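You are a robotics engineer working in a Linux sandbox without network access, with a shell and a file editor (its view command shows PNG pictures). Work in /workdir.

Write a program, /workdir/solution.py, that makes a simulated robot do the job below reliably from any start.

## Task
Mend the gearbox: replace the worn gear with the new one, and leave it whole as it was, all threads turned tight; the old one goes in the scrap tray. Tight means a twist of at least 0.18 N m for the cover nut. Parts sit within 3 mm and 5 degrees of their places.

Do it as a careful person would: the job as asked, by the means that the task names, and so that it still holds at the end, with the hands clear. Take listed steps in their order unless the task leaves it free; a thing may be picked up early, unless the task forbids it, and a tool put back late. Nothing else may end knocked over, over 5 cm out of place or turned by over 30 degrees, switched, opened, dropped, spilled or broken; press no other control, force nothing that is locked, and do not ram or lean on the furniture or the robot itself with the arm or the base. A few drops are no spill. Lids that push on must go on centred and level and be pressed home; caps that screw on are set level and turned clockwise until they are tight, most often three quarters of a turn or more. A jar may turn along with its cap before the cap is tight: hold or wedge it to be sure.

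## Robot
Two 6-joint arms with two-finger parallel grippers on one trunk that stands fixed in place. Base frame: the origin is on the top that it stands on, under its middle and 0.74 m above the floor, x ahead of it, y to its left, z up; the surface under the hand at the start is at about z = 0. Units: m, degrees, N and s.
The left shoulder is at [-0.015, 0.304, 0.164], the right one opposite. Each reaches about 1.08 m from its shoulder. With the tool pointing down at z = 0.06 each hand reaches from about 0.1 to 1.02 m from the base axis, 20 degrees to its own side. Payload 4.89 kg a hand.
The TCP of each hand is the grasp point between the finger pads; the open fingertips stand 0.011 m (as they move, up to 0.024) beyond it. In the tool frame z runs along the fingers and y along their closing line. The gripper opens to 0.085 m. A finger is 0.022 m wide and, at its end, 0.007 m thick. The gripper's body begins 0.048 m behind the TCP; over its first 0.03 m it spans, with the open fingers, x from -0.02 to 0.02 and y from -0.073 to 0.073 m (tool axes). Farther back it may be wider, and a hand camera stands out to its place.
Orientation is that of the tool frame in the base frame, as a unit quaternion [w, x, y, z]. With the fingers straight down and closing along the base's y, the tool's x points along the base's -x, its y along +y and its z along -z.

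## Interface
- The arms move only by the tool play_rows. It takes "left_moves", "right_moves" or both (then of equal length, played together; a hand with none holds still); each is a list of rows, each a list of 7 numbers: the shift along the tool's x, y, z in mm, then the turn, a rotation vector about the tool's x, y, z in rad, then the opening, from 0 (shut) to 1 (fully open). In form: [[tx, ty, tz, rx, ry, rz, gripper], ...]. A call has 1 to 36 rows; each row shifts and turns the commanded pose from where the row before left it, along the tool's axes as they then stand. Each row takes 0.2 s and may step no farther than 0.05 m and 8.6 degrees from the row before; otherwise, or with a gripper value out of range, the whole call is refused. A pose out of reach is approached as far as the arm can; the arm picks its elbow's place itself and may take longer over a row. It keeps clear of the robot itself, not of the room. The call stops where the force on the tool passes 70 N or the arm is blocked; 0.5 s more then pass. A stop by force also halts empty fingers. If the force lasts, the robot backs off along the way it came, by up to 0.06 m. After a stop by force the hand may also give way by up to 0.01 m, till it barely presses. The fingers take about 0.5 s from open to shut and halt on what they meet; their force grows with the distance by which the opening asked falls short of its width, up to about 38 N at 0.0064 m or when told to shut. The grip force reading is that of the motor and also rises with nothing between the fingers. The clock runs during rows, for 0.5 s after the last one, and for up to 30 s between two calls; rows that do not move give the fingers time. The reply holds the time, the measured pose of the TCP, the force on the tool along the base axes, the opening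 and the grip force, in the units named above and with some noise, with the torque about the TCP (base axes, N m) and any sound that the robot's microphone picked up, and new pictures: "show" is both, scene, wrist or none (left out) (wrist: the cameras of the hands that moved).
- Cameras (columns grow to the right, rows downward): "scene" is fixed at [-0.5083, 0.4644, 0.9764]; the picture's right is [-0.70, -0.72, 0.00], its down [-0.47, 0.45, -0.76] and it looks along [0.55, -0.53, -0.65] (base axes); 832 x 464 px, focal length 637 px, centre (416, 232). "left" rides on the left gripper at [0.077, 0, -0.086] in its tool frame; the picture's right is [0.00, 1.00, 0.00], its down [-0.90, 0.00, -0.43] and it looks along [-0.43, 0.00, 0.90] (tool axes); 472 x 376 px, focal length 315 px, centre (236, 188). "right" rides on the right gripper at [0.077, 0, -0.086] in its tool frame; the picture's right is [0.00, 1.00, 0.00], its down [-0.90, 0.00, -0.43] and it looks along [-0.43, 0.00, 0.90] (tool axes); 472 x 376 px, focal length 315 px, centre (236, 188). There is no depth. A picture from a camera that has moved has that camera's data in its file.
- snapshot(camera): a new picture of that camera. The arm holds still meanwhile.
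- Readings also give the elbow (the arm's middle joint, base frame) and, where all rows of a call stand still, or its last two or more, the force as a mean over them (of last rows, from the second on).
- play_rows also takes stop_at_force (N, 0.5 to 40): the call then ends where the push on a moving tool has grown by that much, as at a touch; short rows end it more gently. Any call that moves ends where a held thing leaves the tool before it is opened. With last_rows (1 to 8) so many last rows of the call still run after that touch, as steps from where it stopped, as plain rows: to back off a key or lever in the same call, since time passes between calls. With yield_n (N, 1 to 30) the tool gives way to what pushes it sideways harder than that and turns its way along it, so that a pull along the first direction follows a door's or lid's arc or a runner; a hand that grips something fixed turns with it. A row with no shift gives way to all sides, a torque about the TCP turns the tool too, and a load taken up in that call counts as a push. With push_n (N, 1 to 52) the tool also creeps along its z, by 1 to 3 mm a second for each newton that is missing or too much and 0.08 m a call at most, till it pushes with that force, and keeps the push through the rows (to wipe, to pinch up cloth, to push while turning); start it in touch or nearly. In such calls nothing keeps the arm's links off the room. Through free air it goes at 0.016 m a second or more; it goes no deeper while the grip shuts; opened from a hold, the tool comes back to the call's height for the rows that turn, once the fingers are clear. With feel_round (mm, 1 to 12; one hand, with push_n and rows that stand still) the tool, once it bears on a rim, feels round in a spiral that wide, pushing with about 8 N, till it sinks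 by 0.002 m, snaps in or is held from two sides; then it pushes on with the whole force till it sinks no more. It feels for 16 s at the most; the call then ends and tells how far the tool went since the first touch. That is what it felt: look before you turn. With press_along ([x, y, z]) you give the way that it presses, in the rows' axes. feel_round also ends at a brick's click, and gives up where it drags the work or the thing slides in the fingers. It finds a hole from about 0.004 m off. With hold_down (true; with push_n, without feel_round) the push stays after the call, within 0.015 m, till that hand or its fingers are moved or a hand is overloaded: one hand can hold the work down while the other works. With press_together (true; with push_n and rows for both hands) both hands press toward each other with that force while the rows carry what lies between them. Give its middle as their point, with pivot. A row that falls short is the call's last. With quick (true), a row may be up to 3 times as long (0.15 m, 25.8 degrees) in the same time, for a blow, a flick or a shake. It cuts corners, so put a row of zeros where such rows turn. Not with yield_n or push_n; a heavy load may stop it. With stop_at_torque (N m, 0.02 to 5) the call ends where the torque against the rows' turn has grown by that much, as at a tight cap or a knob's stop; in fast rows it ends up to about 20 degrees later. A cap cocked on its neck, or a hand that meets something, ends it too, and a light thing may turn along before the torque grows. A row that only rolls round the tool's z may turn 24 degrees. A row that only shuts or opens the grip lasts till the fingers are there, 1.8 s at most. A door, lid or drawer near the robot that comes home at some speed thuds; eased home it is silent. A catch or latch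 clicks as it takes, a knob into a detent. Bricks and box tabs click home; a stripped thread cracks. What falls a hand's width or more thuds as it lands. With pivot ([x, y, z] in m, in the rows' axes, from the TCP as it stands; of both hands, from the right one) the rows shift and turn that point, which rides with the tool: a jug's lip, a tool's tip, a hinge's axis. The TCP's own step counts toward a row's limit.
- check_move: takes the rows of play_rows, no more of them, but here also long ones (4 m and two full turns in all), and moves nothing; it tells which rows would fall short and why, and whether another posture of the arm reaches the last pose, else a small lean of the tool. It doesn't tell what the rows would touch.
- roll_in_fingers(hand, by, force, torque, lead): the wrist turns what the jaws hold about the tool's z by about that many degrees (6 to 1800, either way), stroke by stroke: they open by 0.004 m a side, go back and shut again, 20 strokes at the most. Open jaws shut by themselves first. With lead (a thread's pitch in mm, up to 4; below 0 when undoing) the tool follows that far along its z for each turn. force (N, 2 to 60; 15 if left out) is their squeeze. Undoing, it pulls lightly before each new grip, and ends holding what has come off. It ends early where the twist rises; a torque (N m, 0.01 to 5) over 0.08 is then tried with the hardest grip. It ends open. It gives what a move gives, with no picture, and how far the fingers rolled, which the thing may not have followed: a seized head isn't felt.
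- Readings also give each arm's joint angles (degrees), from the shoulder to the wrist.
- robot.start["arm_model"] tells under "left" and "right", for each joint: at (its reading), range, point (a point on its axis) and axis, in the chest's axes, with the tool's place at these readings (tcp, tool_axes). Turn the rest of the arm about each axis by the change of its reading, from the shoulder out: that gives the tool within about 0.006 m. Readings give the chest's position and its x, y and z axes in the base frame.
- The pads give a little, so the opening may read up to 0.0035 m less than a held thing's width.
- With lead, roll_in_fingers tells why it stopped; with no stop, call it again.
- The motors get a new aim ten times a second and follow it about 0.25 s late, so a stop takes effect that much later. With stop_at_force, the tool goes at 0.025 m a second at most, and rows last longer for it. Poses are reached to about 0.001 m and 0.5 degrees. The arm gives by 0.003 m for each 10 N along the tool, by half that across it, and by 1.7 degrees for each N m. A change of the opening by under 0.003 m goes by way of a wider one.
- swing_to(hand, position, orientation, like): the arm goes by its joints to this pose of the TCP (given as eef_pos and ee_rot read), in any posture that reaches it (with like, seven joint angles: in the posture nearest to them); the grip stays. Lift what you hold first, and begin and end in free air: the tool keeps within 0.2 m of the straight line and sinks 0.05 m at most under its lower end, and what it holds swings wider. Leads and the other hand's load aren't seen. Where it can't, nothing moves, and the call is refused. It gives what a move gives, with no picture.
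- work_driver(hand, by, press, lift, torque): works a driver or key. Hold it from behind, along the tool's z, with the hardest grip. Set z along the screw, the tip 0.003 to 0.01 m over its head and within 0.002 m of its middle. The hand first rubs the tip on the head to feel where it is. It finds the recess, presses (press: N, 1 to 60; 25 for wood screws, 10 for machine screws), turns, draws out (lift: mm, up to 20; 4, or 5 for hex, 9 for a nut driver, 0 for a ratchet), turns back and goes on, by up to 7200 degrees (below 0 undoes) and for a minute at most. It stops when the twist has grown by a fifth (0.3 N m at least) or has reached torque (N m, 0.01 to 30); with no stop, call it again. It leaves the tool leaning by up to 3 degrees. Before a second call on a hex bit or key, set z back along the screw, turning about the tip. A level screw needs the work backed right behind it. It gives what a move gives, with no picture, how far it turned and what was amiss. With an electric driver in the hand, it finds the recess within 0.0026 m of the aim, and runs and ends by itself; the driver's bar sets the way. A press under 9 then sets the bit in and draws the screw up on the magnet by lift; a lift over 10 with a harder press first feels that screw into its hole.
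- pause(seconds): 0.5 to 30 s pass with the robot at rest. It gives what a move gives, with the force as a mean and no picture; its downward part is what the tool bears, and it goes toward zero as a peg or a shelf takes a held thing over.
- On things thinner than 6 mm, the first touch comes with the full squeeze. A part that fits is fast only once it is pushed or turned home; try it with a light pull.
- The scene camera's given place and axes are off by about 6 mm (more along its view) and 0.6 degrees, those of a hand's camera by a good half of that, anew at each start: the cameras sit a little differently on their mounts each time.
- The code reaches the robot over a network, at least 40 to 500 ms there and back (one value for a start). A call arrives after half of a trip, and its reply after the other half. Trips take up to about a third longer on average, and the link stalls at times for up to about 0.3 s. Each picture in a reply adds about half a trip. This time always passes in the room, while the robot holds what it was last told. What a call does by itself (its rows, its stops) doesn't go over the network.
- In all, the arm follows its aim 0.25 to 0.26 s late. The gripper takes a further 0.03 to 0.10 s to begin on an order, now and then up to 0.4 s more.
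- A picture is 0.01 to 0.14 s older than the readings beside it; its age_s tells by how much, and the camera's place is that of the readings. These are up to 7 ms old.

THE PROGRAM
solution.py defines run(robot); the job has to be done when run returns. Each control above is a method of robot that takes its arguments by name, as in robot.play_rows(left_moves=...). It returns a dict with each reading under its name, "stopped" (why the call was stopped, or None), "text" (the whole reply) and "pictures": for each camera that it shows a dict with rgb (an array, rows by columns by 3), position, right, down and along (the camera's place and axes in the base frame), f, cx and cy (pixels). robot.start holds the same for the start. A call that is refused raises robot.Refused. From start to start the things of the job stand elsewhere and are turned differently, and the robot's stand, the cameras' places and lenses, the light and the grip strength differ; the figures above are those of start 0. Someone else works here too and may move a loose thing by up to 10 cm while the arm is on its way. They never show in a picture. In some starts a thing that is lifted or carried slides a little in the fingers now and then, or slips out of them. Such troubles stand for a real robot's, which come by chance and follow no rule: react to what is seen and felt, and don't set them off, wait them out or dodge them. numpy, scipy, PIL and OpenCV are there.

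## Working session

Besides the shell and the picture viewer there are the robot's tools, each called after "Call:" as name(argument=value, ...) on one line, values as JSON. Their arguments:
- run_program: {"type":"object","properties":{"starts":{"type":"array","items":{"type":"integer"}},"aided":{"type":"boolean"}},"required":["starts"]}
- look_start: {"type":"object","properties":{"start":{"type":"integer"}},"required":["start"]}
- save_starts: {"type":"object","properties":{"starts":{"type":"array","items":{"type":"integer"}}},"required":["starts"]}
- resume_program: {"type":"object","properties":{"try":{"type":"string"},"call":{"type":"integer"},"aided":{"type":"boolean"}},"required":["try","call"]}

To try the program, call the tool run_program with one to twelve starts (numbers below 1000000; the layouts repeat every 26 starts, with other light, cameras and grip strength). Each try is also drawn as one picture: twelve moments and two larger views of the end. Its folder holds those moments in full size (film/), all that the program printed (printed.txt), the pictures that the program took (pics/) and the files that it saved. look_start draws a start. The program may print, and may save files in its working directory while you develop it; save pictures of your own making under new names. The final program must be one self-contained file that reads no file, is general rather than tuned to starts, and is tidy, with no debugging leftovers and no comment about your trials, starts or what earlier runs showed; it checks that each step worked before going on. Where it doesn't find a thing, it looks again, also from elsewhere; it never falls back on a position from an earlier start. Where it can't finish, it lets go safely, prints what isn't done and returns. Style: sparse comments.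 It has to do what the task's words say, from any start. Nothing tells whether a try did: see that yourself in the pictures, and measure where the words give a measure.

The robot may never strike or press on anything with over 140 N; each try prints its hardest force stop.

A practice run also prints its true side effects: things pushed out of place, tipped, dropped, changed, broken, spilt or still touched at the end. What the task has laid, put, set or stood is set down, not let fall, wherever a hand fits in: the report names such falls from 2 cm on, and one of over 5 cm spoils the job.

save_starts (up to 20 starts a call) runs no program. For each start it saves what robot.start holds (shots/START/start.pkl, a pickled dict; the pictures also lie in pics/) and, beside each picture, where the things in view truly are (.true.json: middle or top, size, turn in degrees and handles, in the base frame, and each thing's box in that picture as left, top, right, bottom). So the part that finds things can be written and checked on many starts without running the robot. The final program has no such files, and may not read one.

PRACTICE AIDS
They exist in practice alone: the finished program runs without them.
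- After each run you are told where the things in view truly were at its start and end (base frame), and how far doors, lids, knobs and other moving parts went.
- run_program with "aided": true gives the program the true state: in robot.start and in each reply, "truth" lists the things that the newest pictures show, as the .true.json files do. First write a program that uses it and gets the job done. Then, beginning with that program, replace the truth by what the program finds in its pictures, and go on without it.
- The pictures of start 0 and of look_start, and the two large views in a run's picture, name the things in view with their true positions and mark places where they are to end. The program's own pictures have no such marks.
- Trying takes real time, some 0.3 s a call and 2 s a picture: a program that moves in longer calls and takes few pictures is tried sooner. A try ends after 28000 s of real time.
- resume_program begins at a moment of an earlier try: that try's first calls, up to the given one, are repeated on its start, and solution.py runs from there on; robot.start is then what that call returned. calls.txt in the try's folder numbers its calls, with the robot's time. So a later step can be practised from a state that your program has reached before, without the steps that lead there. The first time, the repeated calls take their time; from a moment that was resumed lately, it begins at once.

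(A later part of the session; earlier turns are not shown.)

View /workdir/dev/m0.png

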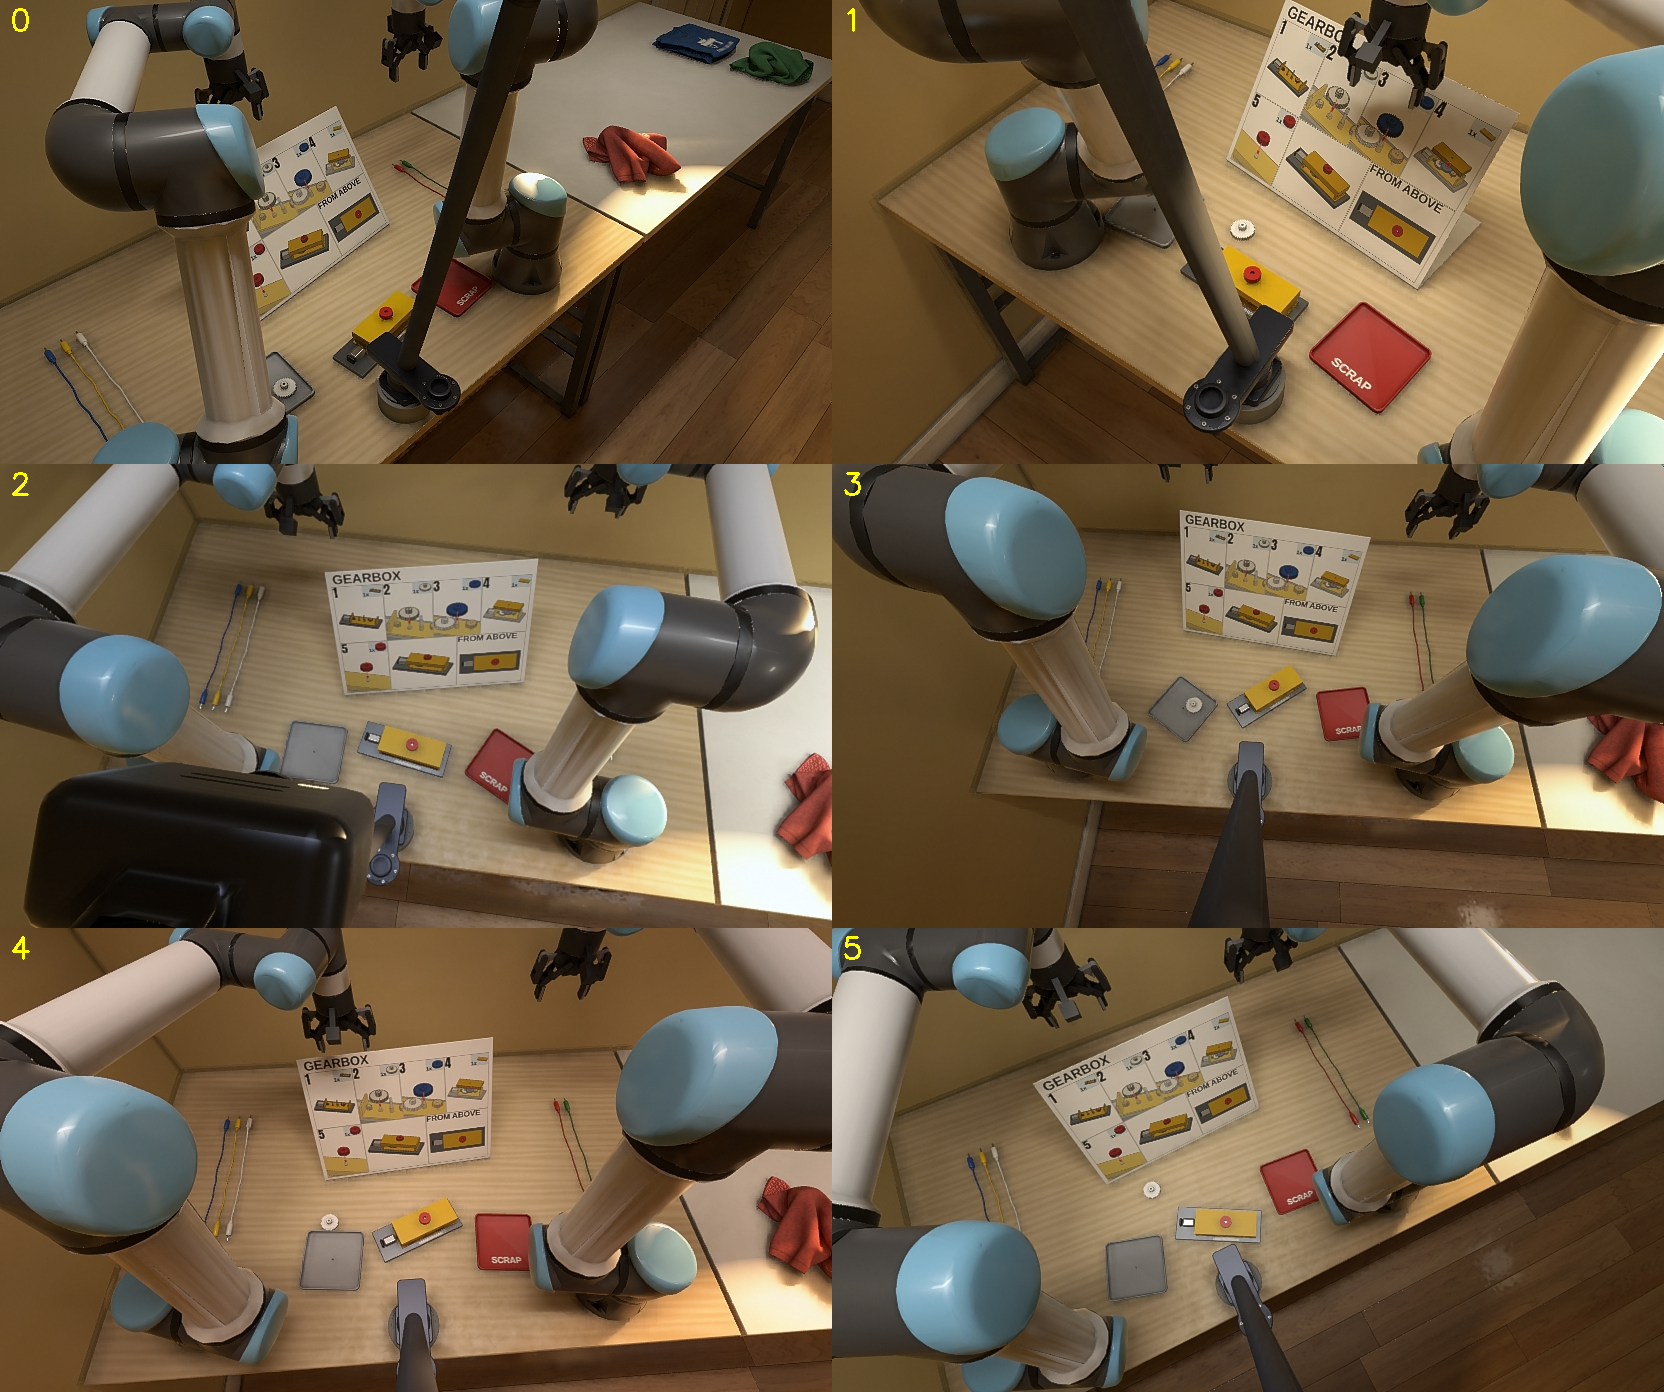

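View /workdir/dev/m6.png

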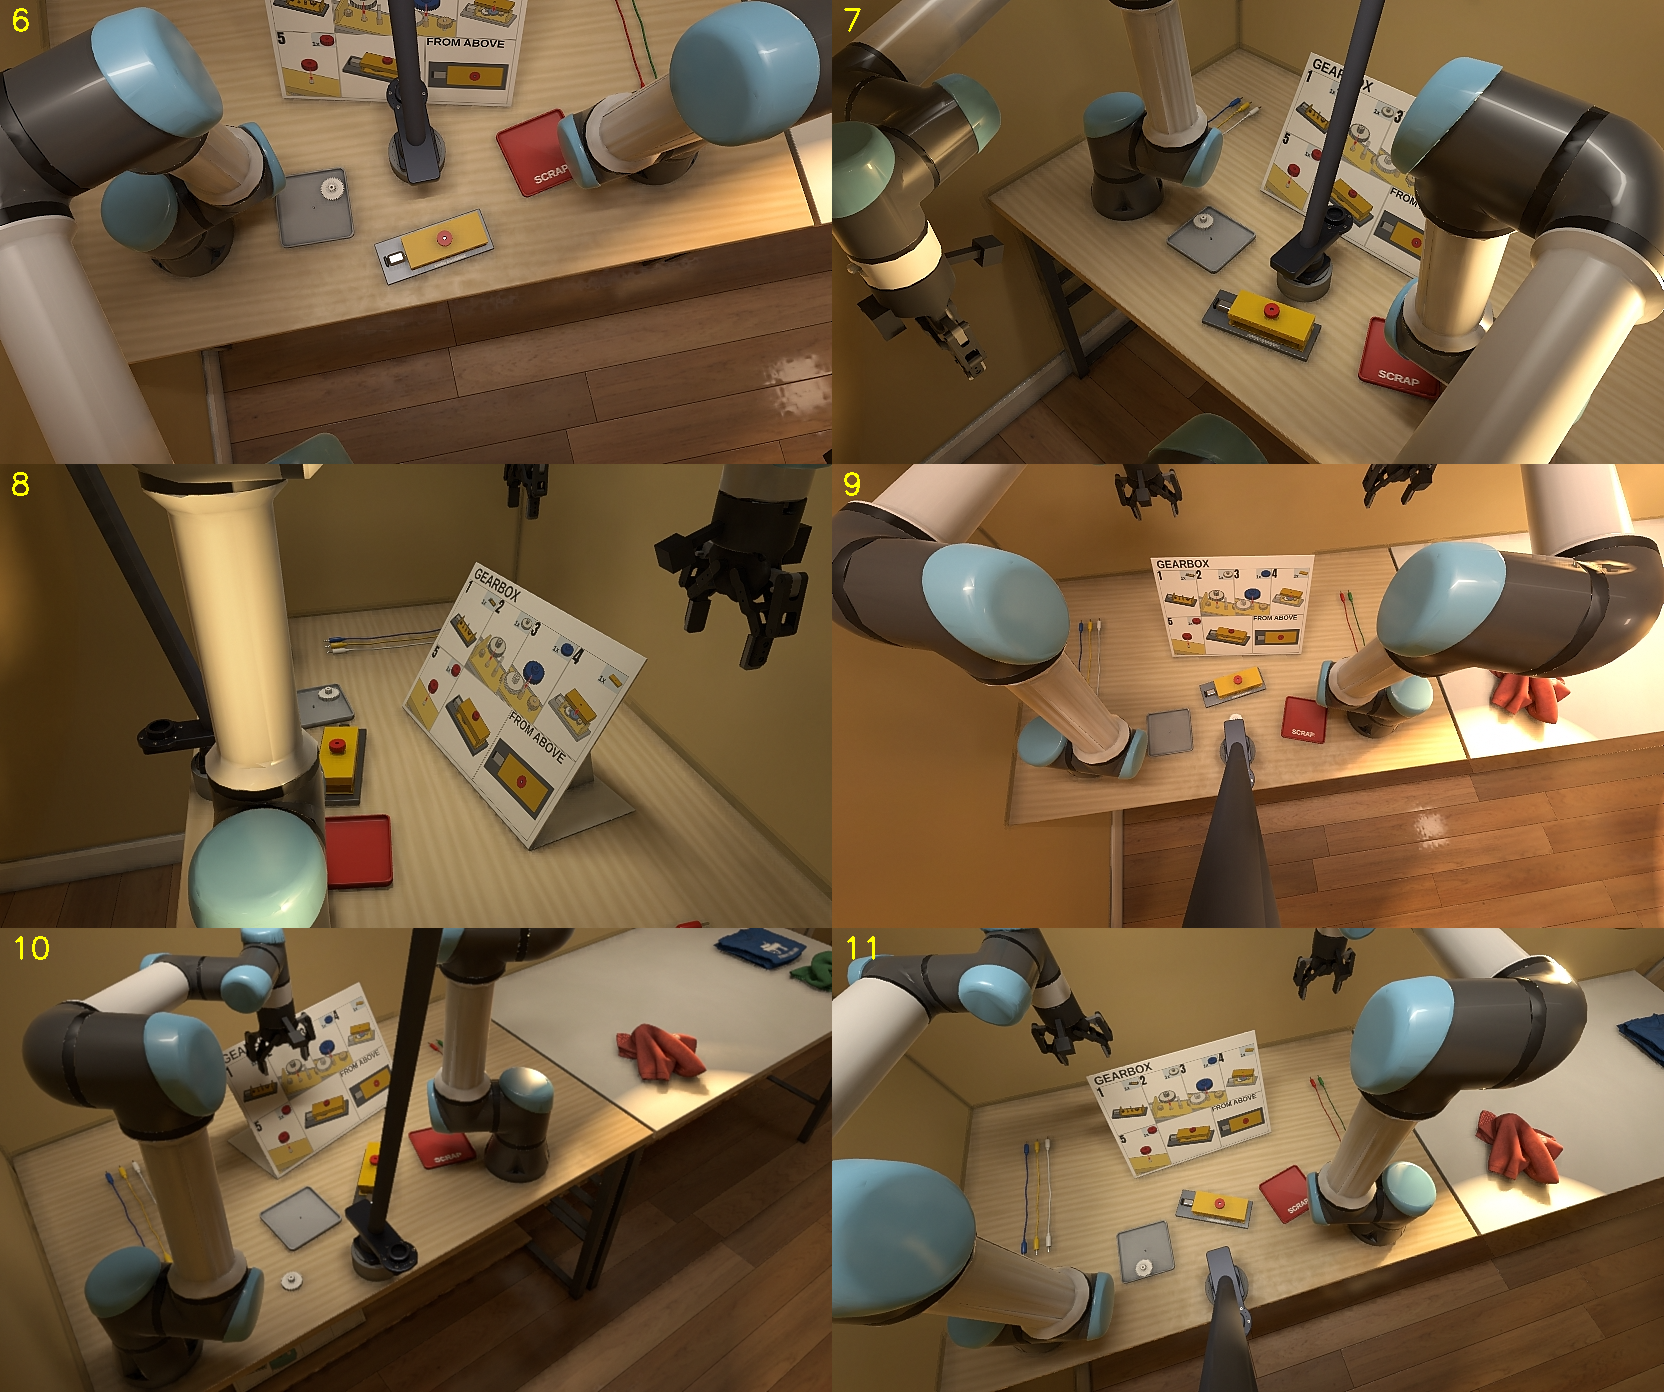

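View /workdir/dev/m12.png

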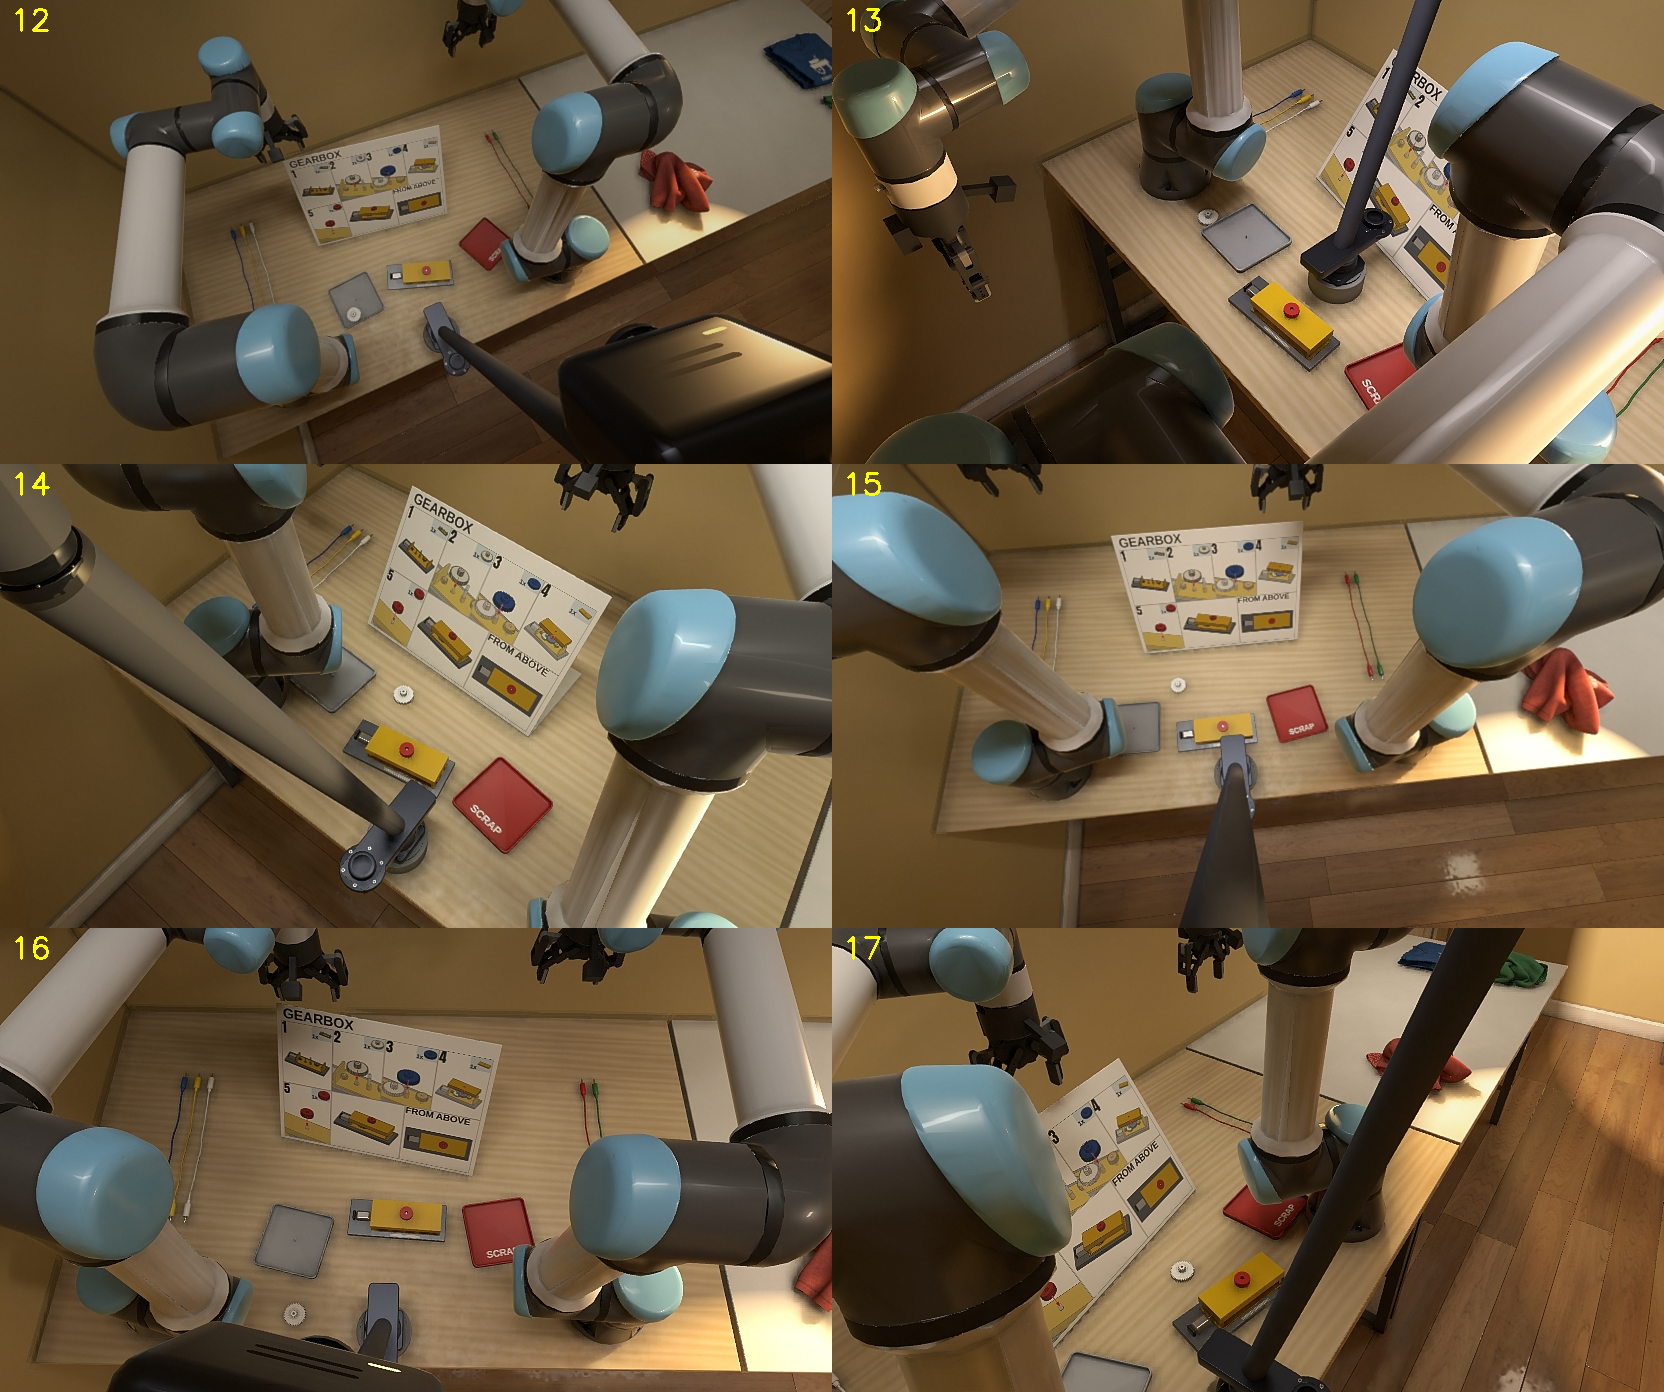

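View /workdir/dev/m18.png

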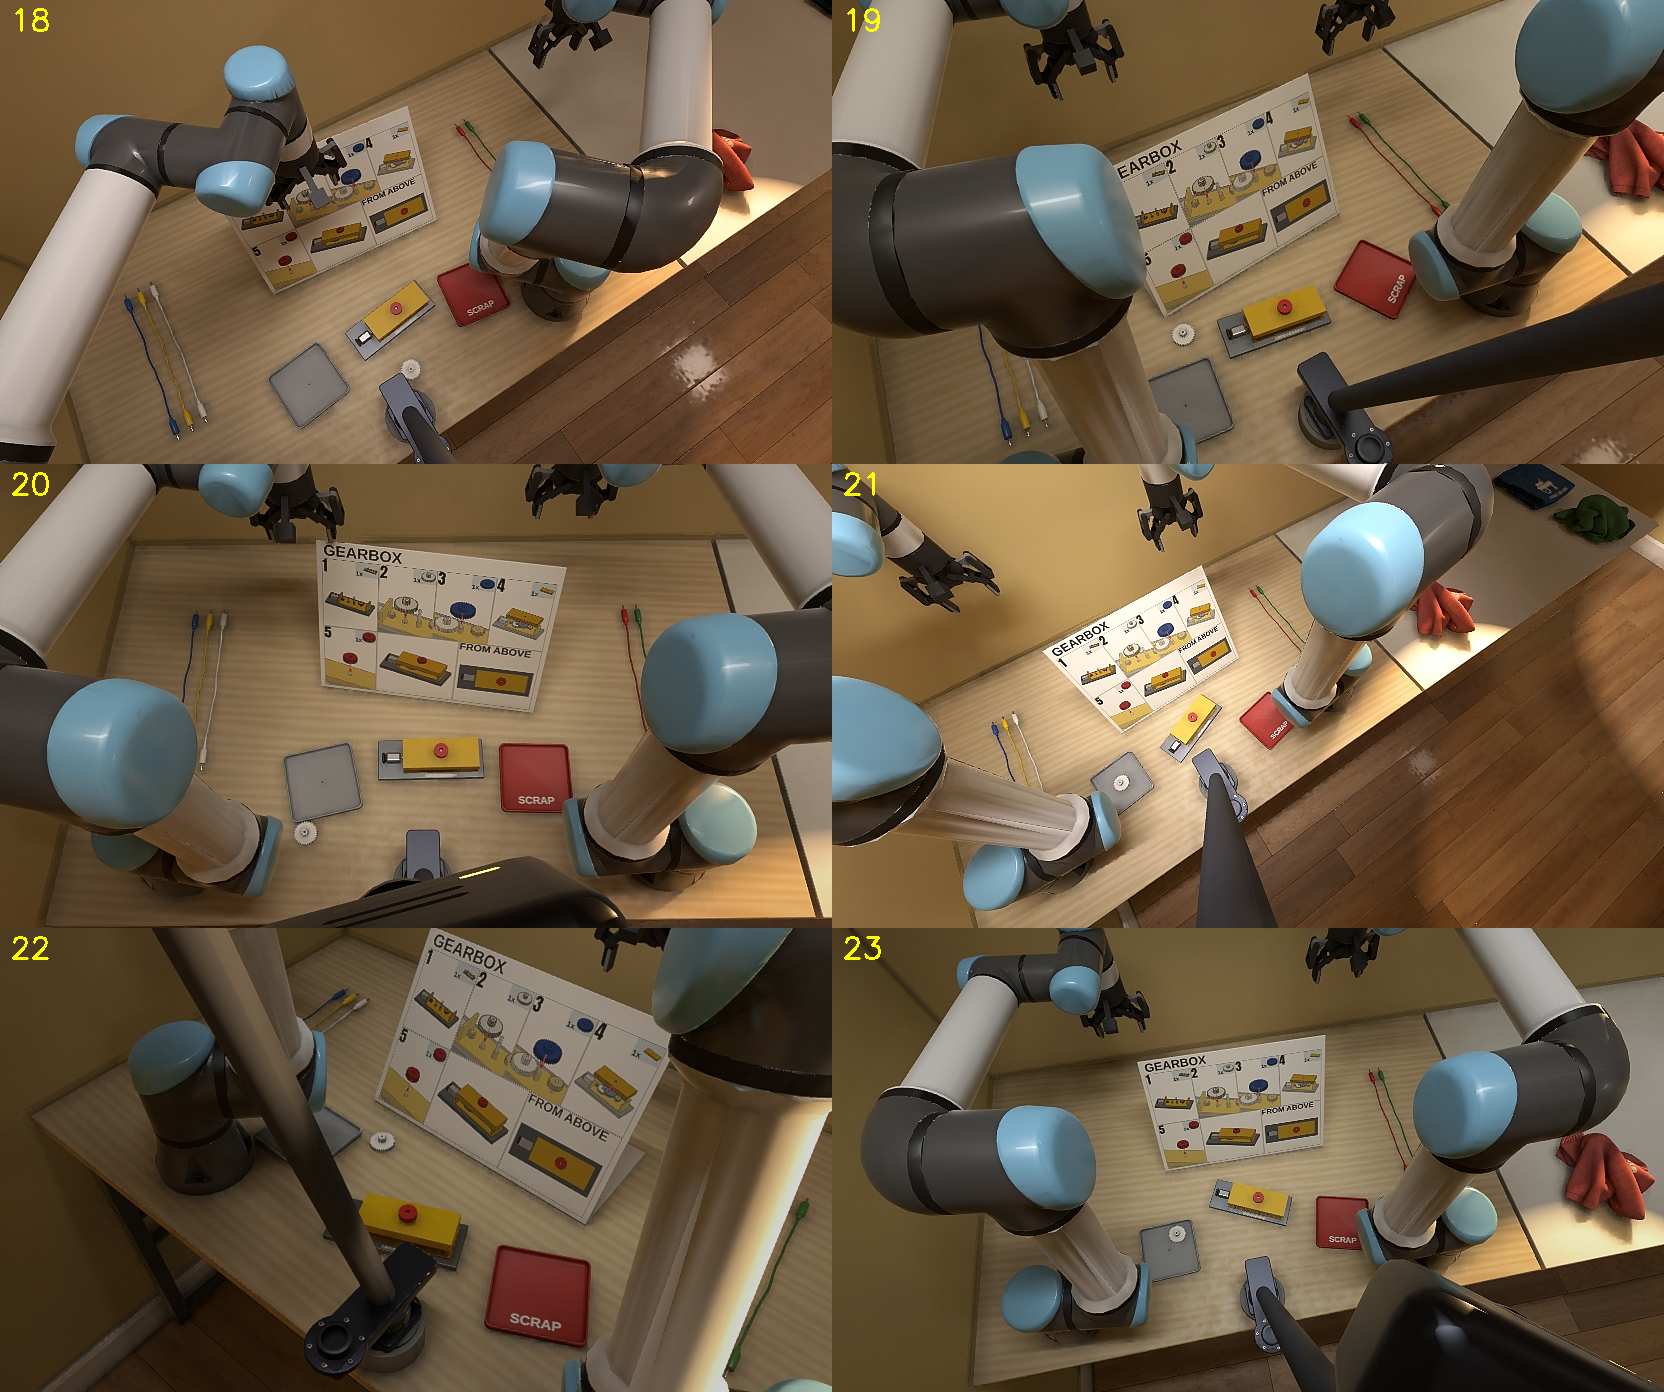

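```bash
cd /workdir; python3 -c "
import pickle,cv2,numpy as np
a=pickle.load(open('shots/22/start.pkl','rb'))['pictures']['scene']['rgb'][0:400,300:700]
b=pickle.load(open('shots/14/start.pkl','rb'))['pictures']['scene']['rgb'][0:400,300:700]
m=np.hstack([cv2.resize(x,None,fx=2.4,fy=2.4,interpolation=cv2.INTER_CUBIC) for x in (cv2.convertScaleAbs(a,alpha=1.6),b)])
cv2.imwrite('dev/a.png',m[...,::-1])
"
```

```text
(no output)
```

View /workdir/dev/a.png

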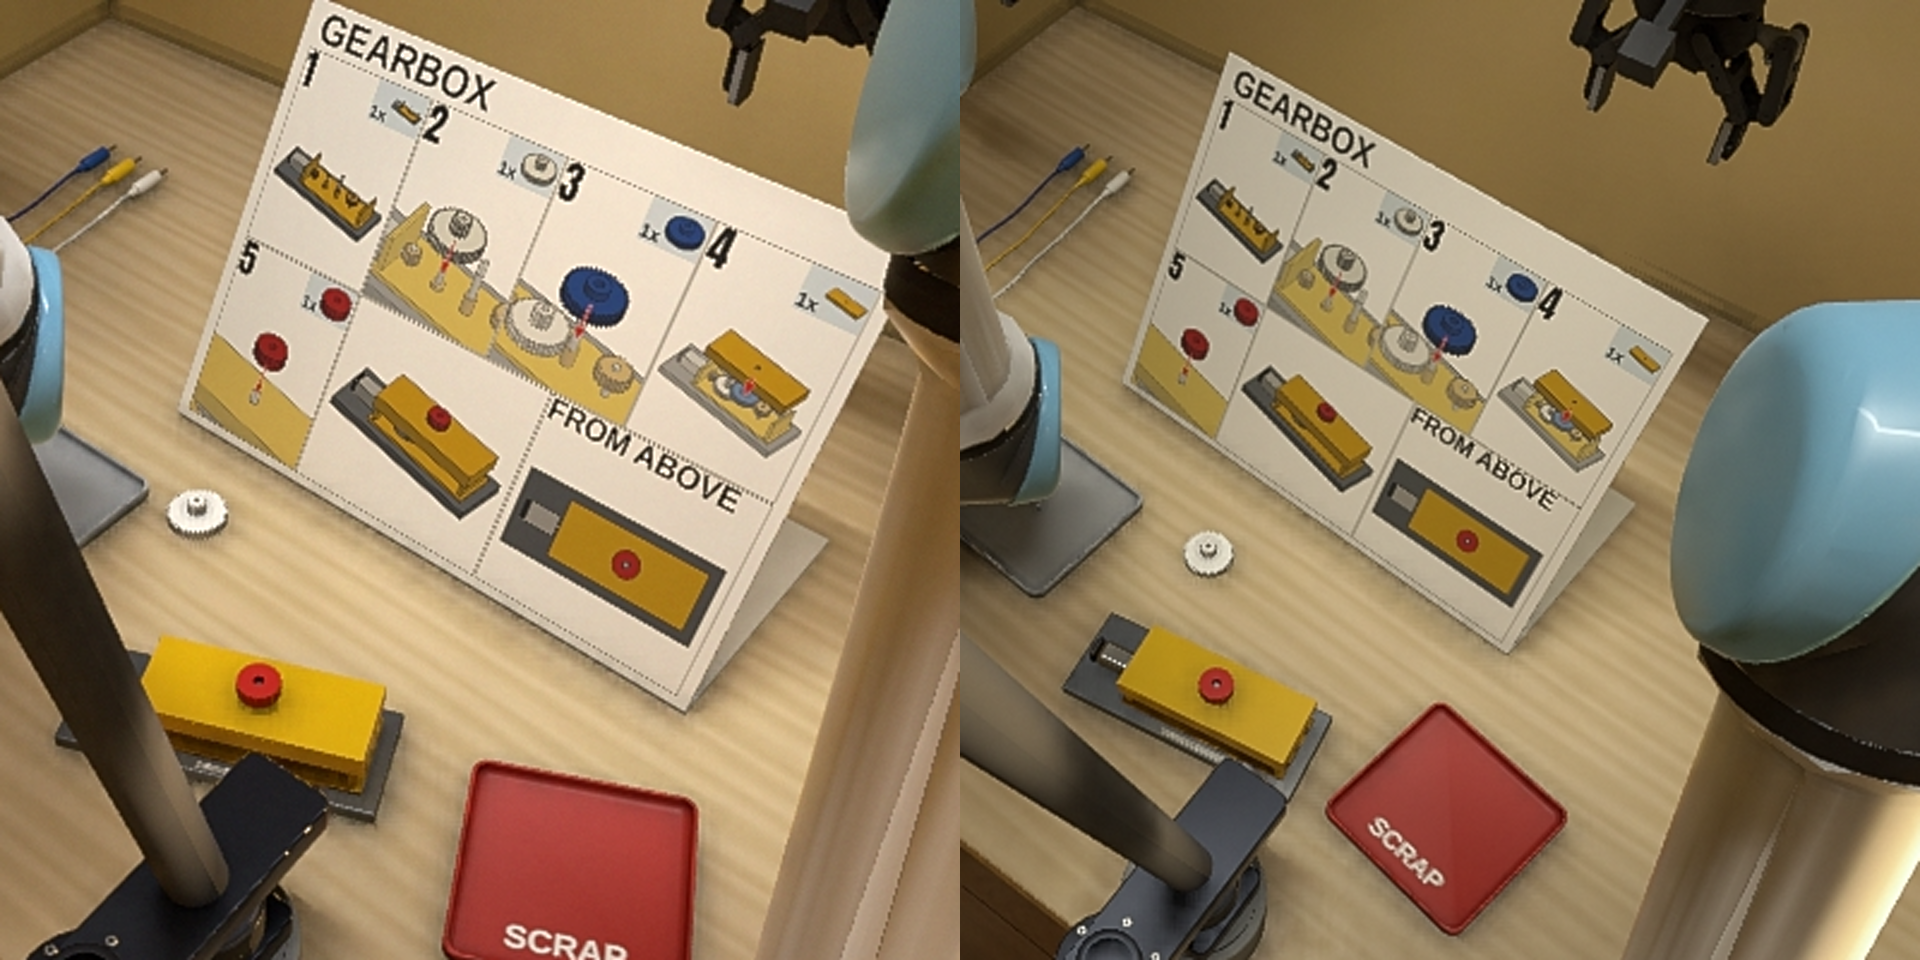

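```bash
cd /workdir; cat > dev/xlib.py <<'E'
import numpy as np, pickle, time
from scipy.spatial.transform import Rotation as Rot
np.set_printoptions(precision=4,suppress=True,linewidth=200)
def down(az):
    a=np.radians(az); x=np.array([np.cos(a),np.sin(a),0.]); z=np.array([0,0,-1.])
    return np.column_stack([x,np.cross(z,x),z])
def qR(q): return Rot.from_quat([q[1],q[2],q[3],q[0]]).as_matrix()
class X:
    def __init__(s,robot):
        s.r=robot; s.last=robot.start; s.g={'left':1.,'right':1.}; s.n=0
        for h in s.g: s.g[h]=1. if s.last[h+'_gripper_width']>0.083 else 0.
    def pose(s,h): return np.array(s.last[h+'_eef_pos']),qR(s.last[h+'_ee_rot'])
    def rows(s,h,p,R,g=None,step=45,n=None,frm=None):
        p0,R0=frm or s.pose(h); g=s.g[h] if g is None else g
        rv=Rot.from_matrix(R0.T@R).as_rotvec(); d=(np.array(p)-p0)*1000
        n=n or max(1,int(np.ceil(max(np.linalg.norm(d)/step,np.degrees(np.linalg.norm(rv))/8.3))))
        out=[]
        for i in range(n):
            Ri=R0@Rot.from_rotvec(rv*i/n).as_matrix()
            out.append([*map(float,Ri.T@d/n),*map(float,rv/n),float(g)])
        return out
    def play(s,h,rows,v=True,**k):
        for i in range(0,len(rows),36):
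            s.last=s.r.play_rows(**{h+'_moves':rows[i:i+36]},**k)
        s.g[h]=rows[-1][6]
        if v: s.say(h)
        return s.last
    def say(s,h,tag=''):
        L=s.last; p,R=s.pose(h)
        print(tag,h,'t',L['clock'],'p',p,'az %.2f'%np.degrees(np.arctan2(R[1,0],R[0,0])),'z',R[:2,2],'F',L[h+'_force'],'T',L[h+'_ft_torque'],'w',L[h+'_gripper_width'],L[h+'_gripper_force'],'stop',L['stopped'])
    def go(s,h,p,R,g=None,step=45,n=None,hold=0,**k):
        if np.isscalar(R): R=down(R)
        rows=s.rows(h,p,R,g,step,n)
        rows+=[[0,0,0,0,0,0,rows[-1][6]]]*hold
        return s.play(h,rows,**k)
    def grip(s,h,g,**k): return s.play(h,[[0,0,0,0,0,0,float(g)]],**k)
    def snap(s,c):
        r=s.r.snapshot(camera=c); return r
    def truth(s,name):
        for t in s.r.start.get('truth',[]):
            if t['name']==name: return t
E
cat > dev/e1.py <<'E'
def run(robot):
    x=X(robot); print(robot.start['truth'])
    print([m for m in dir(robot) if not m.startswith('_')])
    nut=np.array(x.truth('cover nut')['centre']); yaw=x.truth('cover nut')['yaw']
    for h,az in(('right',270),):
        p,R=x.pose(h)
        r=x.go(h,[p[0],p[1],.36],R); print(r['text']); print(r.keys())
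        x.go(h,[.24,-.15,.36],az)
        r=x.snap(h); print(r['text'],r.keys())
        x.go(h,[nut[0],nut[1],.2],az,show='both')
        x.go(h,[nut[0],nut[1],.12],az,show='wrist')
        r=x.go(h,[nut[0],nut[1],.085],az,show='wrist'); print(r['text']); print(r['truth'])
        x.go(h,[nut[0],nut[1],.085],360,show='wrist')
        x.go(h,[nut[0],nut[1],.085],270,show='wrist')
        x.go(h,[nut[0],nut[1],.085],180,show='wrist')
        x.go(h,[nut[0],nut[1],.085],90,show='wrist')
        x.go(h,[nut[0],nut[1],.085],180)
        x.go(h,[nut[0],nut[1],.085],270)
        x.go(h,[nut[0],nut[1],.085],360)
        x.go(h,[nut[0]-.07,nut[1],.10],360,show='wrist')
        x.go(h,[.16,-.02,.25],360,show='wrist')
        for az2 in (360,270,180):
          for z in (.01,.05,.1,.2,.3):
            rows=x.rows(h,[.2,0,z],down(az2))
            rows+=x.rows(h,[0,0,z],down(az2),n=20,frm=(np.array([.2,0,z]),down(az2))) if len(rows)<16 else []
            try: print(az2,z,len(rows),robot.check_move(right_moves=rows)['text'])
            except Exception as e: print(e)
          x.go(h,[.2,0,.15],az2-90 if az2>180 else az2)
        for i in range(4): x.play(h,[[0,0,0,0,0,0,1.]]*2)
        for i in range(4): x.play(h,[[0.3,0,0,0,0,0,1.]])
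E
cat dev/xlib.py dev/e1.py > solution.py
```

```text
(no output)
```

Call:
run_program(starts=[20], aided=true)

```text
start 20: the program ran to its end; ended at 66 s after 41 calls; force stops 0; side effects: none; picture: runs/004_start20/film.png
truly, at the start (base frame, m): gearbox housing middle [0.224, -0.017, 0.029], turned -90.0 degrees; new gear middle [0.09, 0.208, 0.009], turned 118.0 degrees; gearbox cover middle [0.224, -0.035, 0.04], turned -90.0 degrees; cover nut middle [0.224, -0.035, 0.054], turned -90.0 degrees; scrap tray top [0.187, -0.21, 0.004], turned -92.0 degrees; gearbox leaflet middle [0.444, -0.025, 0.133], turned -99.0 degrees; red jack plug middle [0.538, -0.431, 0.006], turned -90.0 degrees; green jack plug middle [0.538, -0.459, 0.006], turned -90.0 degrees; white jack plug middle [0.538, 0.411, 0.006], turned -90.0 degrees; yellow jack plug middle [0.538, 0.441, 0.006], turned -90.0 degrees; red patch lead middle [0.385, -0.43, 0.003]; white patch lead middle [0.385, 0.41, 0.003]; blue jack plug middle [0.538, 0.471, 0.006], turned -90.0 degrees; green patch lead middle [0.385, -0.46, 0.003]; yellow patch lead middle [0.385, 0.44, 0.003]; blue patch lead middle [0.385, 0.47, 0.003]
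truly, at the end (base frame, m): gearbox housing middle [0.224, -0.017, 0.029], turned -90.0 degrees; new gear middle [0.09, 0.208, 0.009], turned 118.0 degrees; gearbox cover middle [0.224, -0.035, 0.04], turned -90.0 degrees; cover nut middle [0.224, -0.035, 0.054], turned -90.0 degrees; scrap tray top [0.187, -0.21, 0.004], turned -92.0 degrees; spares tray middle [0.184, 0.183, 0.006], turned -77.0 degrees; gearbox leaflet middle [0.444, -0.025, 0.133], turned -99.0 degrees; scrap tray middle [0.187, -0.21, 0.006], turned -92.0 degrees; white jack plug middle [0.538, 0.411, 0.006], turned -90.0 degrees; yellow jack plug middle [0.538, 0.441, 0.006], turned -90.0 degrees; white patch lead middle [0.385, 0.41, 0.003]; blue jack plug middle [0.538, 0.471, 0.006], turned -90.0 degrees; yellow patch lead middle [0.385, 0.44, 0.003]; blue patch lead middle [0.385, 0.47, 0.003]; white jack plug middle [0.232, 0.411, 0.006], turned -90.0 degrees
.01] w 0.0849 0.0 stop None
180 0.01 24 right hand would fall short: row 14, 15, 16, 17, 18, 19, 20, 21, 22, 23, 24 (row 14: the arm would meet the robot's body; short by 0.01 m and 0.0 degrees; no clear posture reaches the last pose from here)
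180 0.05 23 right hand would fall short: row 14, 15, 16, 17, 18, 19, 20, 21, 22, 23 (row 14: the arm would meet the robot's body; short by 0.01 m and 0.0 degrees; no clear posture reaches the last pose from here)
180 0.1 22 right hand would fall short: row 14, 15, 16, 17, 18, 19, 20, 21, 22 (row 14: the arm would meet the robot's body; short by 0.01 m and 0.0 degrees; no clear posture reaches the last pose from here; it does with the tool turned by [-21.0, 21.0, 0.0] degrees about the base axes)
180 0.2 22 right hand would fall short: row 16, 17, 18, 19, 20, 21, 22 (row 16: the arm would meet the robot's body; short by 0.007 m and 0.0 degrees; no clear posture reaches the last pose from here; it does with the tool turned by [-15.0, 0.0, 0.0] degrees about the base axes)
180 0.3 24 right hand would fall short: row 21, 22, 23, 24 (row 21: the arm would meet the robot's body; short by 0.01 m and 0.0 degrees; no clear posture reaches the last pose from here; it does with the tool turned by [-30.0, 0.0, 0.0] degrees about the base axes)
 right t 54.5 p [ 0.2005 -0.0001  0.1501] az 179.66 z [-0.004 -0.002] F [0.8, 0.4, -0.7] T [-0.01, 0.01, 0.02] w 0.0849 0.1 stop None
 right t 56.0 p [ 0.2005 -0.0001  0.1502] az 179.77 z [-0.004  0.   ] F [0.4, 0.0, 0.3] T [0.0, -0.04, 0.01] w 0.0849 0.1 stop None
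 right t 57.4 p [ 0.2005 -0.0001  0.1502] az 179.77 z [-0.004  0.   ] F [-0.3, -0.8, -0.9] T [0.02, 0.01, -0.02] w 0.0849 0.0 stop None
 right t 59.0 p [ 0.2005 -0.0001  0.1502] az 179.77 z [-0.004  0.   ] F [0.5, 0.3, 0.1] T [-0.07, 0.06, -0.01] w 0.0849 0.2 stop None
 right t 60.4 p [ 0.2005 -0.0001  0.1502] az 179.77 z [-0.004  0.   ] F [-1.0, -0.6, -0.4] T [0.02, 0.0, -0.01] w 0.0849 0.0 stop None
 right t 61.6 p [ 0.2005 -0.0001  0.1502] az 179.77 z [-0.004  0.   ] F [0.4, 1.0, -0.1] T [0.01, 0.02, 0.02] w 0.0849 0.0 stop None
 right t 62.9 p [ 0.2005 -0.0001  0.1502] az 179.77 z [-0.004  0.   ] F [-0.4, -0.4, -0.2] T [0.01, 0.0, 0.03] w 0.0849 0.1 stop None
 right t 64.0 p [ 0.2005 -0.0001  0.1502] az 179.77 z [-0.004  0.   ] F [0.2, 0.3, -0.6] T [-0.01, 0.02, 0.03] w 0.0849 0.0 stop None
 right t 65.3 p [ 0.1991 -0.0001  0.1503] az 179.77 z [-0.004  0.   ] F [0.0, 0.4, -0.8] T [-0.01, -0.04, 0.05] w 0.0849 0.0 stop None
```

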